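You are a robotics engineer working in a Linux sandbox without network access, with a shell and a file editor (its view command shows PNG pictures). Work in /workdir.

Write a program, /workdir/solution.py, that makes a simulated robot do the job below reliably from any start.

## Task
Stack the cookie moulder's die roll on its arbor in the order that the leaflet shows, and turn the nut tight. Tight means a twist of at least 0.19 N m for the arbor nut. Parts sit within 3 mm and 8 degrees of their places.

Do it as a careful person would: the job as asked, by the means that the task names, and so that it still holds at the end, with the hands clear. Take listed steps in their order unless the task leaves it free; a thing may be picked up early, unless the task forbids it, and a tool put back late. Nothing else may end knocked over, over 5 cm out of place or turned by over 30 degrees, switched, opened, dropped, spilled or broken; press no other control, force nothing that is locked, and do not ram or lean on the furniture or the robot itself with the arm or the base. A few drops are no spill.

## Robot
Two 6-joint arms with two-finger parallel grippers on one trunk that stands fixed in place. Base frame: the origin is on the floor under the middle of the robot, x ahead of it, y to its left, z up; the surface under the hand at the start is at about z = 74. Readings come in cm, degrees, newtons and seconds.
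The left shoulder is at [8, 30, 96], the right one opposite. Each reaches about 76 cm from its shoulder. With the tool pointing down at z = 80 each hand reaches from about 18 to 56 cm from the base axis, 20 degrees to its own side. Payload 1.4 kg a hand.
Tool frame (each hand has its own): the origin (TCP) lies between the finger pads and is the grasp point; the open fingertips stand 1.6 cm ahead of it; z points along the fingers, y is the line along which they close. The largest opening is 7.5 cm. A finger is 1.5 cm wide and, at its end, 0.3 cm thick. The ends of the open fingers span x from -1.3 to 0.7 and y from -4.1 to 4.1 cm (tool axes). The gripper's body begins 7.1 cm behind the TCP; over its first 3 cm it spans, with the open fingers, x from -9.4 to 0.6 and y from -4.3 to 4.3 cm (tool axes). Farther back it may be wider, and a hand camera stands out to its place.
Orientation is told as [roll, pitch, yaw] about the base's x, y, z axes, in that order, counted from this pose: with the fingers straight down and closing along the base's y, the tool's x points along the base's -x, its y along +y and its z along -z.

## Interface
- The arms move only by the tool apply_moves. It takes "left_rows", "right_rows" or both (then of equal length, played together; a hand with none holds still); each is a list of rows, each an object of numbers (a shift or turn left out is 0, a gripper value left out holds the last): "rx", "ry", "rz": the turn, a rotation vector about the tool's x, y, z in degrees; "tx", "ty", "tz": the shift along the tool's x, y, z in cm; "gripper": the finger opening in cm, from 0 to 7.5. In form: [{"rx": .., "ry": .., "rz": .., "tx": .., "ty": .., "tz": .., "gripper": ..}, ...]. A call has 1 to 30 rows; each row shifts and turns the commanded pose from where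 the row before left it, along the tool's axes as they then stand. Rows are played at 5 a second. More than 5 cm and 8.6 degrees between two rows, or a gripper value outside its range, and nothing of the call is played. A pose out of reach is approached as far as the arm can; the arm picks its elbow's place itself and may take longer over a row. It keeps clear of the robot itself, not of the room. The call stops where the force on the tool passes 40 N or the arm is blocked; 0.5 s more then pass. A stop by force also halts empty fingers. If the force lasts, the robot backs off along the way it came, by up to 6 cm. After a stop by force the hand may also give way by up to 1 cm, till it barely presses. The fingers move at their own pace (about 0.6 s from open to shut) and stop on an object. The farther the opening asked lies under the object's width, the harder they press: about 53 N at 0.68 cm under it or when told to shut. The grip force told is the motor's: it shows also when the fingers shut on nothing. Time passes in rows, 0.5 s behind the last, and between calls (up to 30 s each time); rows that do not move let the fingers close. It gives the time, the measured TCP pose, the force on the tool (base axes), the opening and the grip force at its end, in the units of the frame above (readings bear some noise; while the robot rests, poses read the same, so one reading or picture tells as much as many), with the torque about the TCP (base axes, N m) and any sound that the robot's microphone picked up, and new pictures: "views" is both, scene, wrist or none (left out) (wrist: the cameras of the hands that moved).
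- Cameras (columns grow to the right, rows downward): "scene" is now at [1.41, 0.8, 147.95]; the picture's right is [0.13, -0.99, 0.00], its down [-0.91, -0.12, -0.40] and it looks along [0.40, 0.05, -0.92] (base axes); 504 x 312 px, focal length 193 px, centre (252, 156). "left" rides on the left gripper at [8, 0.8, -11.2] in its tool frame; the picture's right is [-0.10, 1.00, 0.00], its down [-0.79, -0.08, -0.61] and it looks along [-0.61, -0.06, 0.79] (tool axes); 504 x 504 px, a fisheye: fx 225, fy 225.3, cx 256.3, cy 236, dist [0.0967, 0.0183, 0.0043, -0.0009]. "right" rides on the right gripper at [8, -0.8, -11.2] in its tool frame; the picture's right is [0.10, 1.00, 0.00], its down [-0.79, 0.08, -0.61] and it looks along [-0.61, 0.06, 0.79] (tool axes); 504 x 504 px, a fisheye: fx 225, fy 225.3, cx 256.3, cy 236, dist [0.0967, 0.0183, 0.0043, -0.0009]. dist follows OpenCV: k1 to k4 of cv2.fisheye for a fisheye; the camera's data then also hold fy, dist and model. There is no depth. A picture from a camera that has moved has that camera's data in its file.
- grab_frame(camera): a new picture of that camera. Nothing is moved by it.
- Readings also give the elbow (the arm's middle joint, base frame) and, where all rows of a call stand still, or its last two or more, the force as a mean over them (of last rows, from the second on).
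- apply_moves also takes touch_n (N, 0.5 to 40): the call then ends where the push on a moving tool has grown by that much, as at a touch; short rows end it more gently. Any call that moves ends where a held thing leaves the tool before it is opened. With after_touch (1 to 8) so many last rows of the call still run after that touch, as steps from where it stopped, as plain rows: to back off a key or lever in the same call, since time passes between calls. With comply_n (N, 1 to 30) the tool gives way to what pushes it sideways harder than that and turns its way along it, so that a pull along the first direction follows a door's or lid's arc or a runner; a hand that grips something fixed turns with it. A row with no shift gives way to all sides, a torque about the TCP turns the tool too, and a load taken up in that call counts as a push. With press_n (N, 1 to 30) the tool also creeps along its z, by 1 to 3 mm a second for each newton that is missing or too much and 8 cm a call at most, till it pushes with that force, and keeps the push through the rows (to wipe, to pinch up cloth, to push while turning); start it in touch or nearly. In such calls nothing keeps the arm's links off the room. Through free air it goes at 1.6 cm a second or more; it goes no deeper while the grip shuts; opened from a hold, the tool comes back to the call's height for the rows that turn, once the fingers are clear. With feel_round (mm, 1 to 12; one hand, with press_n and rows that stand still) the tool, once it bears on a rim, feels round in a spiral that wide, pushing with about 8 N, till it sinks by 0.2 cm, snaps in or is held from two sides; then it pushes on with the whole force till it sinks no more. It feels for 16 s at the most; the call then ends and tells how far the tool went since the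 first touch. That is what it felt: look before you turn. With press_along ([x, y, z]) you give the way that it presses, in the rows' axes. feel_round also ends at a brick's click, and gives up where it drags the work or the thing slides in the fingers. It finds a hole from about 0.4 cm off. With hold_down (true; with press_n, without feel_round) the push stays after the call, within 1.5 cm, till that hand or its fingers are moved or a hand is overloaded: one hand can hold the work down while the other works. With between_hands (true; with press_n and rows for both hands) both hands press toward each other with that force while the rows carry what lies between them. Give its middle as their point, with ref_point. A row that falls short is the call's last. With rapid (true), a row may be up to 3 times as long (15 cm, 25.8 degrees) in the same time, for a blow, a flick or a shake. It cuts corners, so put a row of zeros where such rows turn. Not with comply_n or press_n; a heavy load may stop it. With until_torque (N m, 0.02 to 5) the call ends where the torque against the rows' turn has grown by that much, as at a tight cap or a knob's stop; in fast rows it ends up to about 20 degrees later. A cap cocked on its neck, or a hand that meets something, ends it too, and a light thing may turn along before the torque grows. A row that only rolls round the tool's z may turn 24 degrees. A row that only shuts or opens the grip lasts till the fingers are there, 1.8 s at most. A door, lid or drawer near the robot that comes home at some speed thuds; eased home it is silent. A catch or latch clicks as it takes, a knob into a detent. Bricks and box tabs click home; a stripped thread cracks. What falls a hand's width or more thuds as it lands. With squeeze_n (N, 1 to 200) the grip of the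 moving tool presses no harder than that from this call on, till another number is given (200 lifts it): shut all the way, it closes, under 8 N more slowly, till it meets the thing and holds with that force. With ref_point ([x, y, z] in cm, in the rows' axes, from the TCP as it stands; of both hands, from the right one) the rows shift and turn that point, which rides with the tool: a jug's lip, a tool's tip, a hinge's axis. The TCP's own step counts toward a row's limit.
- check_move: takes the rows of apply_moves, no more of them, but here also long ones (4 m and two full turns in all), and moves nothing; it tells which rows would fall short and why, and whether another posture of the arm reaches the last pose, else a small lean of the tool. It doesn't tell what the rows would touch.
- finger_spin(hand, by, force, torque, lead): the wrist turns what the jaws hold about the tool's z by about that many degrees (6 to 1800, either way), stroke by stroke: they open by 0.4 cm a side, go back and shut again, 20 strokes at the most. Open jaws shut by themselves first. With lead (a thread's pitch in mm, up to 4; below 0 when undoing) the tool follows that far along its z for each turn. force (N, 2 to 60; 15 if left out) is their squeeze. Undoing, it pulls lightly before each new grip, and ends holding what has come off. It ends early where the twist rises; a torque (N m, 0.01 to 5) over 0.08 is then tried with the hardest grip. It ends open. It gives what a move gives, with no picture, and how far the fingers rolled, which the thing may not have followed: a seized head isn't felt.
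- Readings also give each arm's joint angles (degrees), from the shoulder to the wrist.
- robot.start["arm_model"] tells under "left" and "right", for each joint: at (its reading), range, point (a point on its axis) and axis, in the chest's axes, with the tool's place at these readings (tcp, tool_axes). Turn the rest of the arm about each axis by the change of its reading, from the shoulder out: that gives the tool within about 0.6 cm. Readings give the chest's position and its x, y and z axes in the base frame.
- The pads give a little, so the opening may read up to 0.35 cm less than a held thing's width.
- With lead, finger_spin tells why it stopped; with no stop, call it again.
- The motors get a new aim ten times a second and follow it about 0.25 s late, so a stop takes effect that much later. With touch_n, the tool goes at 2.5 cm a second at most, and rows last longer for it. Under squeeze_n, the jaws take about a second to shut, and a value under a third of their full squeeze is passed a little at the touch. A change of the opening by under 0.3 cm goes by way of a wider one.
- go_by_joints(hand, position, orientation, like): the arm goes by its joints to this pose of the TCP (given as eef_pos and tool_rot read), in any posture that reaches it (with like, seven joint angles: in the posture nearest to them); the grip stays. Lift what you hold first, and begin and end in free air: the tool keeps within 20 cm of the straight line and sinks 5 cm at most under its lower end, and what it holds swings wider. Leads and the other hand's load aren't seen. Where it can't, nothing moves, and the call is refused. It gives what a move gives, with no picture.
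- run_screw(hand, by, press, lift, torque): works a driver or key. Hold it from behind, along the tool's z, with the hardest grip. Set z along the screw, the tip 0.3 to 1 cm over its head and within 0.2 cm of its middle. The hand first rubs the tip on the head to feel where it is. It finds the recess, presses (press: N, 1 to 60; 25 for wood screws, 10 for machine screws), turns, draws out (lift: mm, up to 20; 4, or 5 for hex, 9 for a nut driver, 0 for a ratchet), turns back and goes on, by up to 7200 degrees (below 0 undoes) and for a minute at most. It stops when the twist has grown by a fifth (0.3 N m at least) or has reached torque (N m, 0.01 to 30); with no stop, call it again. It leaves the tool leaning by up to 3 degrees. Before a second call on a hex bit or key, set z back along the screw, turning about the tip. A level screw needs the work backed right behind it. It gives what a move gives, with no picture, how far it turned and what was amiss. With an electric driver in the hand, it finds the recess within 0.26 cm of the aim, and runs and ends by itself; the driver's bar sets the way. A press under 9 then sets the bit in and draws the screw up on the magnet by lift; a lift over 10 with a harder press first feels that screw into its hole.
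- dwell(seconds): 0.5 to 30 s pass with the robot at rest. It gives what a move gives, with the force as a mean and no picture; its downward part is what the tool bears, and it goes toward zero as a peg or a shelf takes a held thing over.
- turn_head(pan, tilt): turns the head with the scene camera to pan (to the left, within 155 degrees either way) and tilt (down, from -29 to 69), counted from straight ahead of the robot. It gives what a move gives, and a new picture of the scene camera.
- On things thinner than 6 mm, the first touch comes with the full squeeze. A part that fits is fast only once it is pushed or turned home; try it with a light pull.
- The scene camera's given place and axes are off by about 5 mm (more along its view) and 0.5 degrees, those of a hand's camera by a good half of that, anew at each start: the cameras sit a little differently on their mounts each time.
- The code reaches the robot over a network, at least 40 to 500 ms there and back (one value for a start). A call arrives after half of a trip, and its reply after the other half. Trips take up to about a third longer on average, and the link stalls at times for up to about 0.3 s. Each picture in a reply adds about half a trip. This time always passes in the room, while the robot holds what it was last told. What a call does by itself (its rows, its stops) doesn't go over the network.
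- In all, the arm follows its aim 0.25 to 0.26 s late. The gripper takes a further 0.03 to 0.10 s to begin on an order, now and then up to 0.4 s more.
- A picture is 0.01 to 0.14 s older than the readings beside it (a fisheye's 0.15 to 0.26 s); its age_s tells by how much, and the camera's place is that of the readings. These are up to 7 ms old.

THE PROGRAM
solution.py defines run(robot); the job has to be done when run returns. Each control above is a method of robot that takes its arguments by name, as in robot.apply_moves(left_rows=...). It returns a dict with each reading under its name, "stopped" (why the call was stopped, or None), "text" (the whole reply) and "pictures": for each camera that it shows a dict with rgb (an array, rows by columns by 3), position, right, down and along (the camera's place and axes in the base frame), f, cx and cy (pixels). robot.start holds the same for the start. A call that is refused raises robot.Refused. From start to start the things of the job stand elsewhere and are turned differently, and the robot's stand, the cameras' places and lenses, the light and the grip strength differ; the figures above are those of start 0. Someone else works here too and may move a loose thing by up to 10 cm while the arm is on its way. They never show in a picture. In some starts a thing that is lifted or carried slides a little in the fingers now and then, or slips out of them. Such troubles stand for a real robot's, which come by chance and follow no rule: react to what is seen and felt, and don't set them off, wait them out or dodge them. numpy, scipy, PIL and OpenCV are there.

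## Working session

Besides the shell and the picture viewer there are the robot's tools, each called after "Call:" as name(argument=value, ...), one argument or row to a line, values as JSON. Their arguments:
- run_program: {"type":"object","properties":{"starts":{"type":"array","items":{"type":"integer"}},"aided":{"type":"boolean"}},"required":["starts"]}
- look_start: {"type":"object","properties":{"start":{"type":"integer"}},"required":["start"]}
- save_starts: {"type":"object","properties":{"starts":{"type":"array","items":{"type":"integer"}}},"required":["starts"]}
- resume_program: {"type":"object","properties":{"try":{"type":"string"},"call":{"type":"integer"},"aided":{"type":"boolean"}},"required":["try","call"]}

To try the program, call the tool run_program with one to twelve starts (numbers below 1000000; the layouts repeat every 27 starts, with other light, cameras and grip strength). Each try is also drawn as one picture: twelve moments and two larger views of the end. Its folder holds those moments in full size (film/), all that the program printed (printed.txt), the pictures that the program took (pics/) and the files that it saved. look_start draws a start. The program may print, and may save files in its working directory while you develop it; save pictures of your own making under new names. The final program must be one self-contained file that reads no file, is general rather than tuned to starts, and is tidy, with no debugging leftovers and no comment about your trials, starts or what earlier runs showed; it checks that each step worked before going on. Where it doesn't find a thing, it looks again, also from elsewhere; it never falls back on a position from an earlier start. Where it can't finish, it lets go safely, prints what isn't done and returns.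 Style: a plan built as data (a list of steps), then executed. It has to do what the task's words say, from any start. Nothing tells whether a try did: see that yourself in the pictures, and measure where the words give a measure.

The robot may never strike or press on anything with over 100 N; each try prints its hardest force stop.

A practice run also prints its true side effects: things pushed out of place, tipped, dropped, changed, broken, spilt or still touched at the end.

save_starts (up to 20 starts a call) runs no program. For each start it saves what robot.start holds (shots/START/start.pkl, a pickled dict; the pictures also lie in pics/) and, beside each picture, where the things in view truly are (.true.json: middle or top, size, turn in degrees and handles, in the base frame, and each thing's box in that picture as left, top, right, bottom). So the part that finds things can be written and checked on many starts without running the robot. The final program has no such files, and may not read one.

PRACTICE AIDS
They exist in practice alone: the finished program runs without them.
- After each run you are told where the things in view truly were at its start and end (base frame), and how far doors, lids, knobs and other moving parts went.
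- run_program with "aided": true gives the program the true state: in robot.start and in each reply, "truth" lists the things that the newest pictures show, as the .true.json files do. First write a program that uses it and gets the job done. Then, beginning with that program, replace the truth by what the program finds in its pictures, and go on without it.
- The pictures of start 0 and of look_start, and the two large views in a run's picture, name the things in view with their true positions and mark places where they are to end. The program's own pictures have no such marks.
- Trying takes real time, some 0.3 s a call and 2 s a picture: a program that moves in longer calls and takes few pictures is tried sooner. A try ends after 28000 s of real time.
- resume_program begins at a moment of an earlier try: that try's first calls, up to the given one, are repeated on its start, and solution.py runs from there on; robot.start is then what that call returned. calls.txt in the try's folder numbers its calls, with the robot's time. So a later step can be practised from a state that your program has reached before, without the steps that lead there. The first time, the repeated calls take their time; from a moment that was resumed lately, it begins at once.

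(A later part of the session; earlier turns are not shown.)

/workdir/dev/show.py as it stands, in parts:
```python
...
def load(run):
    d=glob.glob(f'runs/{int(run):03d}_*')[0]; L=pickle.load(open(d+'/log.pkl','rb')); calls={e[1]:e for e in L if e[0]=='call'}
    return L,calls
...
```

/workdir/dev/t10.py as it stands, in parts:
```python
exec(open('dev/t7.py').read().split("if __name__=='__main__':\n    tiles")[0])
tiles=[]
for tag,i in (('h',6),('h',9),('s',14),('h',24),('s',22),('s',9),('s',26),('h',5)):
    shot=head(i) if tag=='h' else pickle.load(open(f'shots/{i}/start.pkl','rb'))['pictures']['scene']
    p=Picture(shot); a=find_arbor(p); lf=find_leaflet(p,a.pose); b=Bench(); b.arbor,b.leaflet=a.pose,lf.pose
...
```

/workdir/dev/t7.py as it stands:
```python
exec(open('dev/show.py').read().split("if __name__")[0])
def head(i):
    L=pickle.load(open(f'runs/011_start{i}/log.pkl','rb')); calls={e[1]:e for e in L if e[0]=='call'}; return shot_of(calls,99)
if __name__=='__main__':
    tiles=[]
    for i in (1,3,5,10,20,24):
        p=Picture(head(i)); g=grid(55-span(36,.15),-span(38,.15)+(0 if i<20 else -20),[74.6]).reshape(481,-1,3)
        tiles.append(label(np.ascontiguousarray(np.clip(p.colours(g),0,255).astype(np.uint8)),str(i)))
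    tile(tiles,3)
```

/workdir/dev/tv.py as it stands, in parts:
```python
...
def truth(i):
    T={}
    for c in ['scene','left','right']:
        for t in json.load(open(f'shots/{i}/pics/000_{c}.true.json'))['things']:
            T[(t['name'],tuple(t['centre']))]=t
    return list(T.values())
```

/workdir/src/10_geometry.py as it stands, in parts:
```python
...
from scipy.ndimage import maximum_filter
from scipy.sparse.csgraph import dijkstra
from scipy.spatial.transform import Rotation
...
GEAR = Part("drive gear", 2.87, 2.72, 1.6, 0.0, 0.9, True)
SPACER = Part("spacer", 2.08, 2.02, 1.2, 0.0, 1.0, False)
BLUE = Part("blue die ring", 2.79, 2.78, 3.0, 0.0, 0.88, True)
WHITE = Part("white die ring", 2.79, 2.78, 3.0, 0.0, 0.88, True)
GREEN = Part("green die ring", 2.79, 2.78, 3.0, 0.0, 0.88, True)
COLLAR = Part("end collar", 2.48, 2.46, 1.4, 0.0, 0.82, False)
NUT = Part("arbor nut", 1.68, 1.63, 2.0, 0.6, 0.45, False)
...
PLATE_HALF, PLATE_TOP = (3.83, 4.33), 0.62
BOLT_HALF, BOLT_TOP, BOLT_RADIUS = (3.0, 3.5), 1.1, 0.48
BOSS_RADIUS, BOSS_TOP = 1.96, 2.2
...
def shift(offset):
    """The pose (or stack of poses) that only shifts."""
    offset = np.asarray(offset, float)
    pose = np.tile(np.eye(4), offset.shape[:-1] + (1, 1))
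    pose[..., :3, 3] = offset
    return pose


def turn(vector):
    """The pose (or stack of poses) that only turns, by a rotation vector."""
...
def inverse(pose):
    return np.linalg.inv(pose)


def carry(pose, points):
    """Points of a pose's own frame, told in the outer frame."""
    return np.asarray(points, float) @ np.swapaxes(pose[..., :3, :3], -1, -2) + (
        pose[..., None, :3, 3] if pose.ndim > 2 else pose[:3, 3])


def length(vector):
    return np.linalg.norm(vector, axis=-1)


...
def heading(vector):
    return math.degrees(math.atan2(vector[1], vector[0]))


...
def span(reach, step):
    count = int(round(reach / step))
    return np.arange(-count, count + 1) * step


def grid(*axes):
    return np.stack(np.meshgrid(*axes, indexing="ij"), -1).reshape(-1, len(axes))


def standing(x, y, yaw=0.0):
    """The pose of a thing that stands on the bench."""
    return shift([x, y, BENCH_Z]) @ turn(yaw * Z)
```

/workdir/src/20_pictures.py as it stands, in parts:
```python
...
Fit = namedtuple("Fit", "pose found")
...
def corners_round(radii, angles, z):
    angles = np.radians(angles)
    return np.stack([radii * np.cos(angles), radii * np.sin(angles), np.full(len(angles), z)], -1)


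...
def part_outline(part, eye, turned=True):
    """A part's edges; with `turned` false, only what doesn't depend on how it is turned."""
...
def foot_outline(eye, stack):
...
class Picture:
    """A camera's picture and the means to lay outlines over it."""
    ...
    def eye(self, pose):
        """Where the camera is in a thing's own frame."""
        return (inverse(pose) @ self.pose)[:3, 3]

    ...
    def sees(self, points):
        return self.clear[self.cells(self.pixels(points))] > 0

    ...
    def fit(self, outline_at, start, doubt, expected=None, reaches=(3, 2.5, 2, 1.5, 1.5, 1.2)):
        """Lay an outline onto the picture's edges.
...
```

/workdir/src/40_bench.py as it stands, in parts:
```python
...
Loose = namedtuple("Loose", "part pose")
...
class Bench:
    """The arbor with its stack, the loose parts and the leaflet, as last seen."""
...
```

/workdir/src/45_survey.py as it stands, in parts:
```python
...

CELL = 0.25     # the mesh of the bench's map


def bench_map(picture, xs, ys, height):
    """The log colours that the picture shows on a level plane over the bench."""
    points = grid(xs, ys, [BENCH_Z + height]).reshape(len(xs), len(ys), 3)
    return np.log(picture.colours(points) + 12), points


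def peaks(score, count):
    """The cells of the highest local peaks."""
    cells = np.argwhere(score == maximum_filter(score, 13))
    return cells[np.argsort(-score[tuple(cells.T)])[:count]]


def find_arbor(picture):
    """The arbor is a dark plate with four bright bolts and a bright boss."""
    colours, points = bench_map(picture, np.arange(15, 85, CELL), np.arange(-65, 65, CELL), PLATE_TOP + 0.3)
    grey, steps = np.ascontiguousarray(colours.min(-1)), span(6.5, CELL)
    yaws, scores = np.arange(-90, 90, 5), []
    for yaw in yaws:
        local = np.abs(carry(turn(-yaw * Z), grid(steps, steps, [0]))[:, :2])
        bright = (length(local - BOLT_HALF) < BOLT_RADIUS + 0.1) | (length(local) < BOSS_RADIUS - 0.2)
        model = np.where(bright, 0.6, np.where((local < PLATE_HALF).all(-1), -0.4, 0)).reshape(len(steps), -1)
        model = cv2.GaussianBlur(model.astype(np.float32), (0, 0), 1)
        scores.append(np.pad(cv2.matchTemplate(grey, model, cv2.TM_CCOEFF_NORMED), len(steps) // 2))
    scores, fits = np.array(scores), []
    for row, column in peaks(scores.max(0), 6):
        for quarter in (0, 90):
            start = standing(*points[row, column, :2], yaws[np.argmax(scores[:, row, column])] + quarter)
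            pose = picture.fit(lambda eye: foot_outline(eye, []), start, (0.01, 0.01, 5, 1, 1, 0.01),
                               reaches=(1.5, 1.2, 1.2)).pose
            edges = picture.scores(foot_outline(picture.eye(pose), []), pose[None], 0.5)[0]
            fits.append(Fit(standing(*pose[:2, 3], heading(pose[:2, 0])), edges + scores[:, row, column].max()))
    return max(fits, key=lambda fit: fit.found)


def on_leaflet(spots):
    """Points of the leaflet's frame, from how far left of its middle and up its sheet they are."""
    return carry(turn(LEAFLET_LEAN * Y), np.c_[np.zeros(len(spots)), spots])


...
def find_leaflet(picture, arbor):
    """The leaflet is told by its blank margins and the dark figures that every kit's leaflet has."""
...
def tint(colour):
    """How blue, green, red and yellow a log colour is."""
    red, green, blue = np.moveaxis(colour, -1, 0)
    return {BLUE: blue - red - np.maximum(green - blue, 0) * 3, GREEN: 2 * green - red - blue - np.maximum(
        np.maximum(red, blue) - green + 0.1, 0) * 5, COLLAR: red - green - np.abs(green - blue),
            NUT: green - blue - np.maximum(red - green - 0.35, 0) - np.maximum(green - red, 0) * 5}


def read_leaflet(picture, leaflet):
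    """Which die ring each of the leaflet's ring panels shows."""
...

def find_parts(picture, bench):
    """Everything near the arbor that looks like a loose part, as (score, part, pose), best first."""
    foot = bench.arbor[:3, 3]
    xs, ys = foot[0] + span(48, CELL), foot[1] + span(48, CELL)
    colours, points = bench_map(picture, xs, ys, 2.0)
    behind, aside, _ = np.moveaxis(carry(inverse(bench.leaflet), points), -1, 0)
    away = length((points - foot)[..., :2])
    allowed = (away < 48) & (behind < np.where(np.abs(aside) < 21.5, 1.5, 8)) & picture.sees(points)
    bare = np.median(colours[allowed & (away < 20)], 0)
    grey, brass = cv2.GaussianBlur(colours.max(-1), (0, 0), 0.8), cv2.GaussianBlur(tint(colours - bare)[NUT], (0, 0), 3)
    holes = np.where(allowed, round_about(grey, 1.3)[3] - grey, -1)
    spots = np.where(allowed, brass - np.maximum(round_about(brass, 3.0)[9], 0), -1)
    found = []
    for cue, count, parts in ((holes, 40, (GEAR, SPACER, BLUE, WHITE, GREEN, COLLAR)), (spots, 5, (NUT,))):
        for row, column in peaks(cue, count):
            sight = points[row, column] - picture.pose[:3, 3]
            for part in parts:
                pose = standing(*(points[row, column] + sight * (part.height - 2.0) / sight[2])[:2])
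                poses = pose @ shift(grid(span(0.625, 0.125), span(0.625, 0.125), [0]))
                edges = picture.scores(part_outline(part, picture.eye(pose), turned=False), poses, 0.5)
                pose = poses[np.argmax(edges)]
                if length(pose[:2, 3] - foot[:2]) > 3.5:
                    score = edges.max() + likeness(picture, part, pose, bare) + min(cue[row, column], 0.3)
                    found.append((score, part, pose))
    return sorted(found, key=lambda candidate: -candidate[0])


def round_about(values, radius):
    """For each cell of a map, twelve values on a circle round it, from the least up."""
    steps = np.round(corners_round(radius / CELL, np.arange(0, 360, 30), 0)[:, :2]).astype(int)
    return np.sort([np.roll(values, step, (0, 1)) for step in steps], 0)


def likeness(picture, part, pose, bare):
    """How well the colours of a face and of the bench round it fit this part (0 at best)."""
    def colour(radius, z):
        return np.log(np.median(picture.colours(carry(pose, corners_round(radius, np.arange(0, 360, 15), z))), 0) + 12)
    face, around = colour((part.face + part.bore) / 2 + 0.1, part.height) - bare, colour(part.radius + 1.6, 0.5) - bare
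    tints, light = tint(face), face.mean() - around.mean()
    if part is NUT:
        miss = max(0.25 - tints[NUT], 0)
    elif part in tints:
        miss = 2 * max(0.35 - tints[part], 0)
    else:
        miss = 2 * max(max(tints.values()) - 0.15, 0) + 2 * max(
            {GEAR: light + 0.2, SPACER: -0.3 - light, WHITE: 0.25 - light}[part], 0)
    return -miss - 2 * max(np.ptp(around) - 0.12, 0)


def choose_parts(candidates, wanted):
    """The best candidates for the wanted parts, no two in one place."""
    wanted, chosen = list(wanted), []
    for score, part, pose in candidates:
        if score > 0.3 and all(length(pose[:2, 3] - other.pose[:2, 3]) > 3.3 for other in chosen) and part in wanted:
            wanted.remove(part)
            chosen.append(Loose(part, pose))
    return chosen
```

View /workdir/v/a.png

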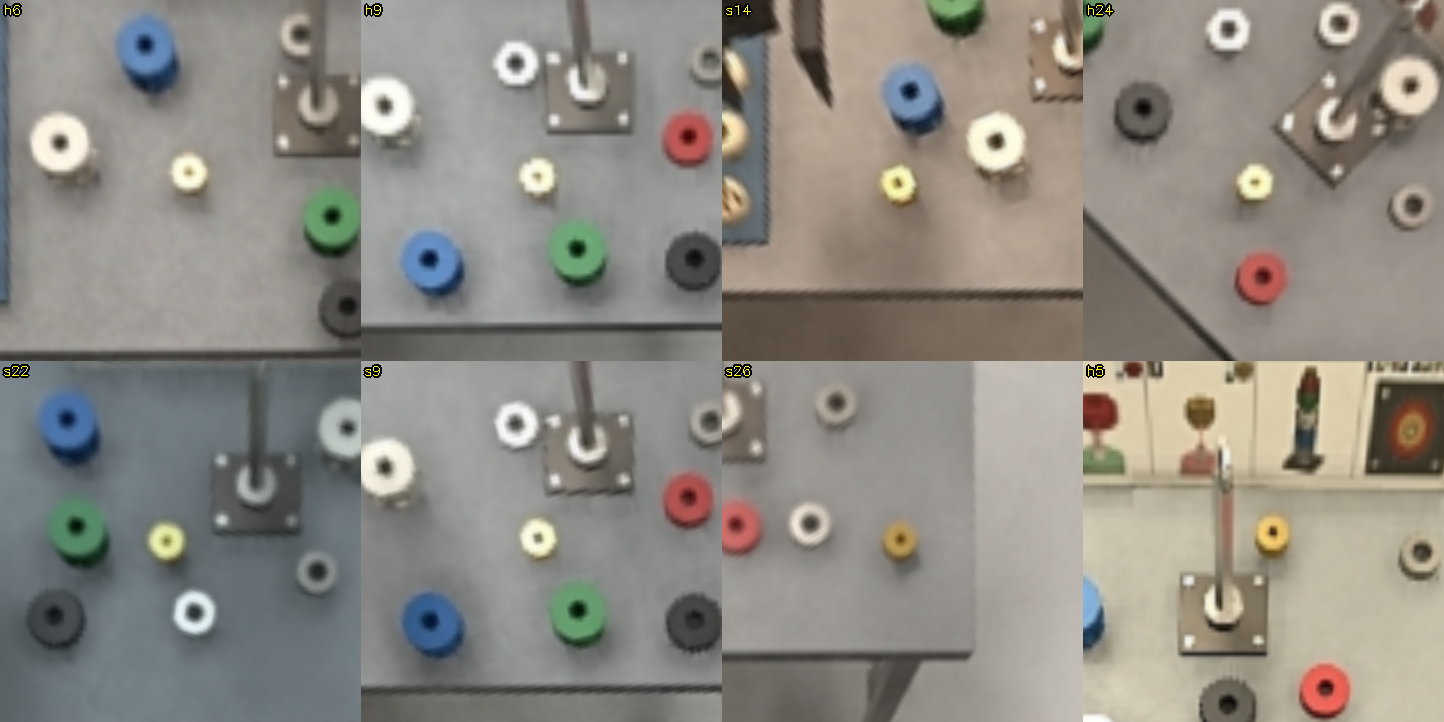

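```bash
cd /workdir; python3 - <<'E'
s=open('src/45_survey.py').read()
a=s.index("def find_arbor"); b=s.index("def on_leaflet")
s=s[:a]+'''def find_arbor(picture, yaws):
    """The arbor is a dark plate with four bright bolts and a bright boss."""
    colours, points = bench_map(picture, np.arange(15, 85, CELL), np.arange(-65, 65, CELL), PLATE_TOP + 0.3)
    grey, steps, scores = np.ascontiguousarray(colours.min(-1)), span(6.5, CELL), []
    for yaw in yaws:
        local = np.abs(carry(turn(-yaw * Z), grid(steps, steps, [0]))[:, :2])
        bright = (length(local - BOLT_HALF) < BOLT_RADIUS + 0.1) | (length(local) < BOSS_RADIUS - 0.2)
        model = np.where(bright, 0.6, np.where((local < PLATE_HALF).all(-1), -0.4, 0)).reshape(len(steps), -1)
        model = cv2.GaussianBlur(model.astype(np.float32), (0, 0), 1)
        scores.append(np.pad(cv2.matchTemplate(grey, model, cv2.TM_CCOEFF_NORMED), len(steps) // 2))
    scores, fits = np.array(scores), []
    for row, column in peaks(scores.max(0), 6):
        start = standing(*points[row, column, :2], yaws[np.argmax(scores[:, row, column])])
        pose = picture.fit(lambda eye: foot_outline(eye, []), start, (0.01, 0.01, 2, 1, 1, 0.01),
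                           reaches=(1.5, 1.2, 1.2)).pose
        edges = picture.scores(foot_outline(picture.eye(pose), []), pose[None], 0.5)[0]
        fits.append(Fit(standing(*pose[:2, 3], heading(pose[:2, 0])), edges + scores[:, row, column].max()))
    return max(fits, key=lambda fit: fit.found)


'''+s[b:]
a=s.index("def find_parts"); b=s.index("def round_about")
s=s[:a]+'''def find_parts(picture, bench):
    """Everything near the arbor that looks like a loose part: the larger show a hole, the nut a small spot."""
    foot = bench.arbor[:3, 3]
    colours, points = bench_map(picture, foot[0] + span(48, CELL), foot[1] + span(48, CELL), 2.0)
    behind, aside, _ = np.moveaxis(carry(inverse(bench.leaflet), points), -1, 0)
    away = length((points - foot)[..., :2])
    allowed = (away < 48) & (behind < np.where(np.abs(aside) < 21.5, 1.5, 8)) & picture.sees(points)
    bare = np.median(colours[allowed & (away < 20)], 0)
    grey, odd = cv2.GaussianBlur(colours.max(-1), (0, 0), 0.8), length(colours - bare)
    holes = np.where(allowed, round_about(grey, 1.3)[3] - grey, -1)
    spots = np.where(allowed, cv2.GaussianBlur(odd, (0, 0), 3) - round_about(odd, 2.6)[8], -1)
    found = []
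    for cue, count, parts in ((holes, 45, (GEAR, SPACER, BLUE, WHITE, GREEN, COLLAR)), (spots, 30, (NUT,))):
        for row, column in peaks(cue, count):
            sight = points[row, column] - picture.pose[:3, 3]
            for part in parts:
                pose = standing(*(points[row, column] + sight * (part.height - 2.0) / sight[2])[:2])
                poses = pose @ shift(grid(span(0.625, 0.125), span(0.625, 0.125), [0]))
                edges = picture.scores(part_outline(part, picture.eye(pose), turned=False), poses, 0.5)
                pose = poses[np.argmax(edges)]
                if length(pose[:2, 3] - foot[:2]) > 3.5:
                    score = edges.max() + likeness(picture, part, pose, bare) + min(cue[row, column], 0.3)
                    found.append(Sighting(score, Loose(part, pose)))
    return found


'''+s[b:]
a=s.index("def choose_parts")
s=s[:a]+'''def choose_parts(sightings, wanted):
    """The sightings that best make up the wanted parts, no two in one place."""
    places = []
    for sighting in sorted(sightings, key=lambda sighting: -sighting.score):
        if sighting.score > LEAST_SCORE:
            place = next((place for place in places if apart(place[0].thing, sighting.thing) < 3.3), None)
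            if place:
                place.append(sighting)
            else:
                places.append([sighting])
    table = [[next((sighting for sighting in place if sighting.thing.part is part), Sighting(0, None))
              for part in wanted] for place in places]
    scores = np.reshape([sighting.score for row in table for sighting in row], (len(places), len(wanted)))
    chosen = (table[row][column].thing for row, column in zip(*linear_sum_assignment(-scores)))
    return [thing for thing in chosen if thing]


def apart(thing, other):
    return length(thing.pose[:2, 3] - other.pose[:2, 3])
'''
s=s.replace("CELL = 0.25     # the mesh of the bench's map\n","CELL = 0.25     # the mesh of the bench's map\nLEAST_SCORE = 0.4\n\nSighting = namedtuple(\"Sighting\", \"score thing\")\n")
open('src/45_survey.py','w').write(s)
s=open('src/10_geometry.py').read()
s=s.replace("from scipy.sparse","from scipy.optimize import linear_sum_assignment\nfrom scipy.sparse")
open('src/10_geometry.py','w').write(s)
E
cat > dev/t9.py <<'E'
exec(open('dev/t7.py').read().split("if __name__=='__main__':\n    tiles")[0])
ALL=[GEAR,SPACER,SPACER,SPACER,BLUE,WHITE,GREEN,COLLAR,NUT]; out={}
sets=[('h',i,head(i)) for i in (1,2,3,4,5,6,7,8,9,10,20,24)]+[('s',i,pickle.load(open(f'shots/{i}/start.pkl','rb'))['pictures']['scene']) for i in list(range(29))+[54] if i not in (5,13,20,24)]
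for tag,i,shot in sets:
    p=Picture(shot); a=find_arbor(p,np.arange(-90,90,5)); lf=find_leaflet(p,a.pose); a=find_arbor(p,heading(lf.pose[:2,0])+span(4,2)); b=Bench(); b.arbor,b.leaflet=a.pose,lf.pose
    rings=read_leaflet(p,lf.pose); C=sorted(find_parts(p,b),key=lambda c:-c.score); ch=choose_parts(C,ALL); tr=[t for t in truth(i) if t['name'] in PARTS]
    good=lambda part,pose:any(t['name']==part.name and length(pose[:2,3]-t['centre'][:2])<2.2 for t in tr)
    bad=[(c.part.name[:6],c.pose[:2,3].round()) for c in ch if not good(*c)]
    sc=[s for s,t in C if any(t is c for c in ch)]
    junk=[(round(float(s),2),t.part.name[:6],t.pose[:2,3].round()) for s,t in C if all(length(t.pose[:2,3]-u['centre'][:2])>3.5 for u in tr)]
    miss=[t['name'][:6] for t in tr if not any(c.part.name==t['name'] and length(c.pose[:2,3]-t['centre'][:2])<2.2 for c in ch)]
    rel=inverse(a.pose)@lf.pose
    print(tag,i,'%.0f %.2f'%(heading(a.pose[:2,0]),a.found),'leaf %.0f'%heading(rel[:2,0]),'min %.2f'%min(sc,default=0),'junk',*junk[0],'BAD' if bad else '',*bad,'MISS' if miss else '',*miss)
    out.setdefault(i,(a.pose,lf.pose))
pickle.dump(out,open('dev/layouts.pkl','wb'))
E
python3 dev/t9.py | cut -c1-150
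```

```text
h 1 1 1.12 leaf 1 min 0.75 junk 0.65 spacer [61. -7.]  
h 2 -0 1.05 leaf -3 min 0.72 junk 0.61 spacer [64. -2.]  
h 3 0 1.09 leaf 1 min 0.44 junk 0.6 spacer [61. -1.] BAD ('arbor ', array([ 60., -13.])) MISS arbor 
h 4 -0 1.01 leaf 1 min 0.78 junk 0.62 spacer [ 62. -11.]  
h 5 -0 0.96 leaf -0 min 0.52 junk 0.65 spacer [68. -8.] BAD ('arbor ', array([67., -9.])) MISS arbor 
h 6 0 1.05 leaf 2 min 0.73 junk 0.64 spacer [68. -7.]  
h 7 -0 1.05 leaf -2 min 0.77 junk 0.67 spacer [ 67. -13.]  
h 8 -1 1.16 leaf 1 min 0.52 junk 0.69 white  [45. 35.] BAD ('arbor ', array([65., -9.])) MISS arbor 
h 9 0 1.05 leaf -1 min 0.71 junk 0.79 white  [44. 41.]  
h 10 -0 1.18 leaf 2 min 0.50 junk 0.71 white  [43. 40.] BAD ('arbor ', array([61.,  8.])) MISS arbor 
h 20 -45 1.01 leaf 0 min 0.52 junk 0.8 white  [67. -4.] BAD ('arbor ', array([  3., -44.])) MISS arbor 
h 24 -45 0.96 leaf -3 min 0.65 junk 0.86 white  [67. -2.]  
s 0 0 1.02 leaf -1 min 0.51 junk 0.66 spacer [45. 22.] BAD ('arbor ', array([ 63., -22.])) MISS arbor 
s 1 1 1.04 leaf 1 min 0.77 junk 0.61 spacer [45. 36.]  
s 2 1 0.90 leaf -4 min 0.77 junk 0.65 spacer [ 58. -39.]  
s 3 0 1.07 leaf 2 min 0.45 junk 0.62 spacer [ 56. -36.] BAD ('arbor ', array([60., -1.])) MISS arbor 
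s 4 0 0.99 leaf -0 min 0.78 junk 0.59 spacer [ 56. -37.]  
s 6 0 1.05 leaf 1 min 0.73 junk 0.62 spacer [68. -7.]  
s 7 -1 1.03 leaf -2 min 0.80 junk 0.61 spacer [40. 32.]  
s 8 -1 1.08 leaf 2 min 0.53 junk 0.66 spacer [66. -9.] BAD ('arbor ', array([65., -9.])) MISS arbor 
s 9 0 1.01 leaf -0 min 0.72 junk 0.67 spacer [63. -1.]  
s 10 -0 1.10 leaf 3 min 0.53 junk 0.64 spacer [63. -3.] BAD ('arbor ', array([62., -3.])) MISS arbor 
s 11 -1 0.88 leaf -0 min 0.43 junk 0.66 spacer [ 76. -45.] BAD ('arbor ', array([69., -5.])) MISS arbor 
s 12 -1 1.09 leaf 1 min 0.71 junk 0.77 white  [45. 36.]  
s 14 -0 0.99 leaf 0 min 0.56 junk 0.62 spacer [ 56. -41.] BAD ('arbor ', array([65., 10.])) MISS arbor 
s 15 -0 1.08 leaf 0 min 0.74 junk 0.67 drive  [ 47. -44.]  
s 16 0 1.07 leaf -0 min 0.73 junk 0.61 spacer [68. -0.]  
s 17 -0 1.14 leaf 0 min 0.50 junk 0.61 spacer [62.  1.] BAD ('blue d', array([46., 40.])) MISS blue d
s 18 -0 1.03 leaf 0 min 0.46 junk 0.59 spacer [ 65. -12.] BAD ('arbor ', array([63., -1.])) MISS arbor 
s 19 -1 1.01 leaf -3 min 0.51 junk 0.66 white  [39. 33.] BAD ('arbor ', array([64.,  0.])) MISS arbor 
s 21 0 1.15 leaf -4 min 0.81 junk 0.66 spacer [79. 47.]  
s 22 -0 1.09 leaf 2 min 0.70 junk 0.7 spacer [ 62. -10.] BAD ('spacer', array([ 62., -10.])) MISS spacer
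s 23 -1 1.04 leaf 4 min 0.50 junk 0.63 drive  [31. 21.] BAD ('arbor ', array([62., -2.])) MISS arbor 
s 25 -0 0.96 leaf 0 min 0.57 junk 0.67 spacer [47. 18.] BAD ('arbor ', array([63., -8.])) MISS arbor 
s 26 -0 1.12 leaf 2 min 0.52 junk 0.68 spacer [69.  4.] BAD ('arbor ', array([68.,  3.])) MISS green  arbor 
s 27 -0 0.96 leaf 2 min 0.42 junk 0.62 spacer [ 64. -23.] BAD ('arbor ', array([ 63., -13.])) MISS arbor 
s 28 -1 1.08 leaf 0 min 0.72 junk 0.67 spacer [60. -7.]  
s 54 -1 1.05 leaf 0 min 0.42 junk 0.63 spacer [ 66. -23.] BAD ('arbor ', array([ 64., -12.])) MISS arbor 
```

```bash
cd /workdir; python3 - <<'E'
s=open('src/45_survey.py').read()
s=s.replace("np.where(np.abs(aside) < 21.5, 1.5, 8)","np.where(np.abs(aside) < 21.5, -0.5, 8)")
a=s.index("    grey, odd = "); b=s.index("        for row, column in peaks(cue, count):")
s=s[:a]+'''    grey = cv2.GaussianBlur(colours.max(-1), (0, 0), 0.8)
    cues = [(round_about(grey, 1.3)[3] - grey, 45, (GEAR, SPACER, BLUE, WHITE, GREEN, COLLAR))]
    for shine, count in ((np.maximum(tint(colours - bare)[NUT], 0), 6), (grey, 20)):
        cues.append((cv2.GaussianBlur(shine, (0, 0), 3) - round_about(shine, 2.6)[8], count, (NUT,)))
    found = []
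    for cue, count, parts in cues:
'''+s[b:]
s=s.replace("peaks(cue, count)","peaks(np.where(allowed, cue, -1), count)")
s=s.replace("the larger show a hole, the nut a small spot","the nut is a yellow or bright spot, the rest show a hole")
a=s.index("    def colour(radius, z):"); b=s.index("    if part is NUT:")
s=s[:a]+'''    face, around = (np.log(picture.colours(carry(pose, corners_round(radius, np.arange(0, 360, 15), z))) + 12) - bare
                    for radius, z in (((part.face + part.bore) / 2 + 0.1, part.height), (part.radius + 1.6, 0.5)))
    tints, light = tint(np.median(face, 0)), np.median(face) - np.median(around)
'''+s[b:]
s=s.replace("max(np.ptp(around) - 0.12, 0)","max(np.median(np.ptp(around, axis=1)) - 0.12, 0)")
open('src/45_survey.py','w').write(s)
E
python3 dev/t9.py | cut -c1-150 | awk '{printf "%s | ", $0; if (NR%2==0) print ""}'
```

```text
h 1 1 1.12 leaf 1 min 0.75 junk 0.6 spacer [38. 15.]   | h 2 -0 1.05 leaf -3 min 0.72 junk 0.56 white  [45. 41.]   | 
h 3 0 1.09 leaf 1 min 0.75 junk 0.6 spacer [45. 42.]   | h 4 -0 1.01 leaf 1 min 0.78 junk 0.53 spacer [39. 33.]   | 
h 5 -0 0.96 leaf -0 min 0.73 junk 0.55 white  [44. 35.]   | h 6 0 1.05 leaf 2 min 0.74 junk 0.63 white  [50. 35.]   | 
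h 7 -0 1.05 leaf -2 min 0.77 junk 0.61 white  [46. 32.]   | h 8 -1 1.16 leaf 1 min 0.72 junk 0.7 white  [45. 35.]   | 
h 9 0 1.05 leaf -1 min 0.71 junk 0.63 white  [44. 41.]   | h 10 -0 1.18 leaf 2 min 0.76 junk 0.66 white  [43. 40.]   | 
h 20 -45 1.01 leaf 0 min 0.82 junk 0.73 white  [63.  1.]   | h 24 -45 0.96 leaf -3 min 0.66 junk 0.75 white  [63.  2.]   | 
s 0 0 1.02 leaf -1 min 0.73 junk 0.62 spacer [45. 22.]   | s 1 1 1.04 leaf 1 min 0.77 junk 0.6 spacer [45. 36.]   | 
s 2 1 0.90 leaf -4 min 0.77 junk 0.65 spacer [ 58. -39.]   | s 3 0 1.07 leaf 2 min 0.74 junk 0.62 spacer [ 56. -36.]   | 
s 4 0 0.99 leaf -0 min 0.78 junk 0.59 spacer [ 56. -37.]   | s 6 0 1.05 leaf 1 min 0.74 junk 0.71 white  [50. 35.]   | 
s 7 -1 1.03 leaf -2 min 0.80 junk 0.61 white  [39. 32.]   | s 8 -1 1.08 leaf 2 min 0.74 junk 0.69 white  [45. 35.]   | 
s 9 0 1.01 leaf -0 min 0.72 junk 0.66 white  [45. 41.]   | s 10 -0 1.10 leaf 3 min 0.76 junk 0.59 blue d [29. 46.]   | 
s 11 -1 0.88 leaf -0 min 0.76 junk 0.66 spacer [ 76. -45.]   | s 12 -1 1.09 leaf 1 min 0.71 junk 0.72 white  [45. 36.]   | 
s 14 -0 0.99 leaf 0 min 0.46 junk 0.65 white  [43. 41.]   | s 15 -0 1.08 leaf 0 min 0.74 junk 0.67 drive  [ 47. -44.]   | 
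s 16 0 1.07 leaf -0 min 0.73 junk 0.6 spacer [ 67. -35.]   | s 17 -0 1.14 leaf 0 min 0.50 junk 0.61 spacer [65. 49.] BAD ('blue d', array([46., 40.])) MISS blue d | 
s 18 -0 1.03 leaf 0 min 0.78 junk 0.58 spacer [ 55. -38.]   | s 19 -1 1.01 leaf -3 min 0.74 junk 0.62 spacer [46. 33.]   | 
s 21 0 1.15 leaf -4 min 0.81 junk 0.66 spacer [79. 47.]   | s 22 -0 1.09 leaf 2 min 0.70 junk 0.66 drive  [ 46. -43.]   | 
s 23 -1 1.04 leaf 4 min 0.73 junk 0.63 spacer [32. 20.]   | s 25 -0 0.96 leaf 0 min 0.82 junk 0.67 spacer [47. 18.]   | 
s 26 -0 1.12 leaf 2 min 0.84 junk 0.6 spacer [51. 47.]  MISS green  | s 27 -0 0.96 leaf 2 min 0.67 junk 0.61 spacer [ 55. -36.]   | 
s 28 -1 1.08 leaf 0 min 0.72 junk 0.57 blue d [30. 42.]   | s 54 -1 1.05 leaf 0 min 0.70 junk 0.6 spacer [ 56. -37.]   | 
```

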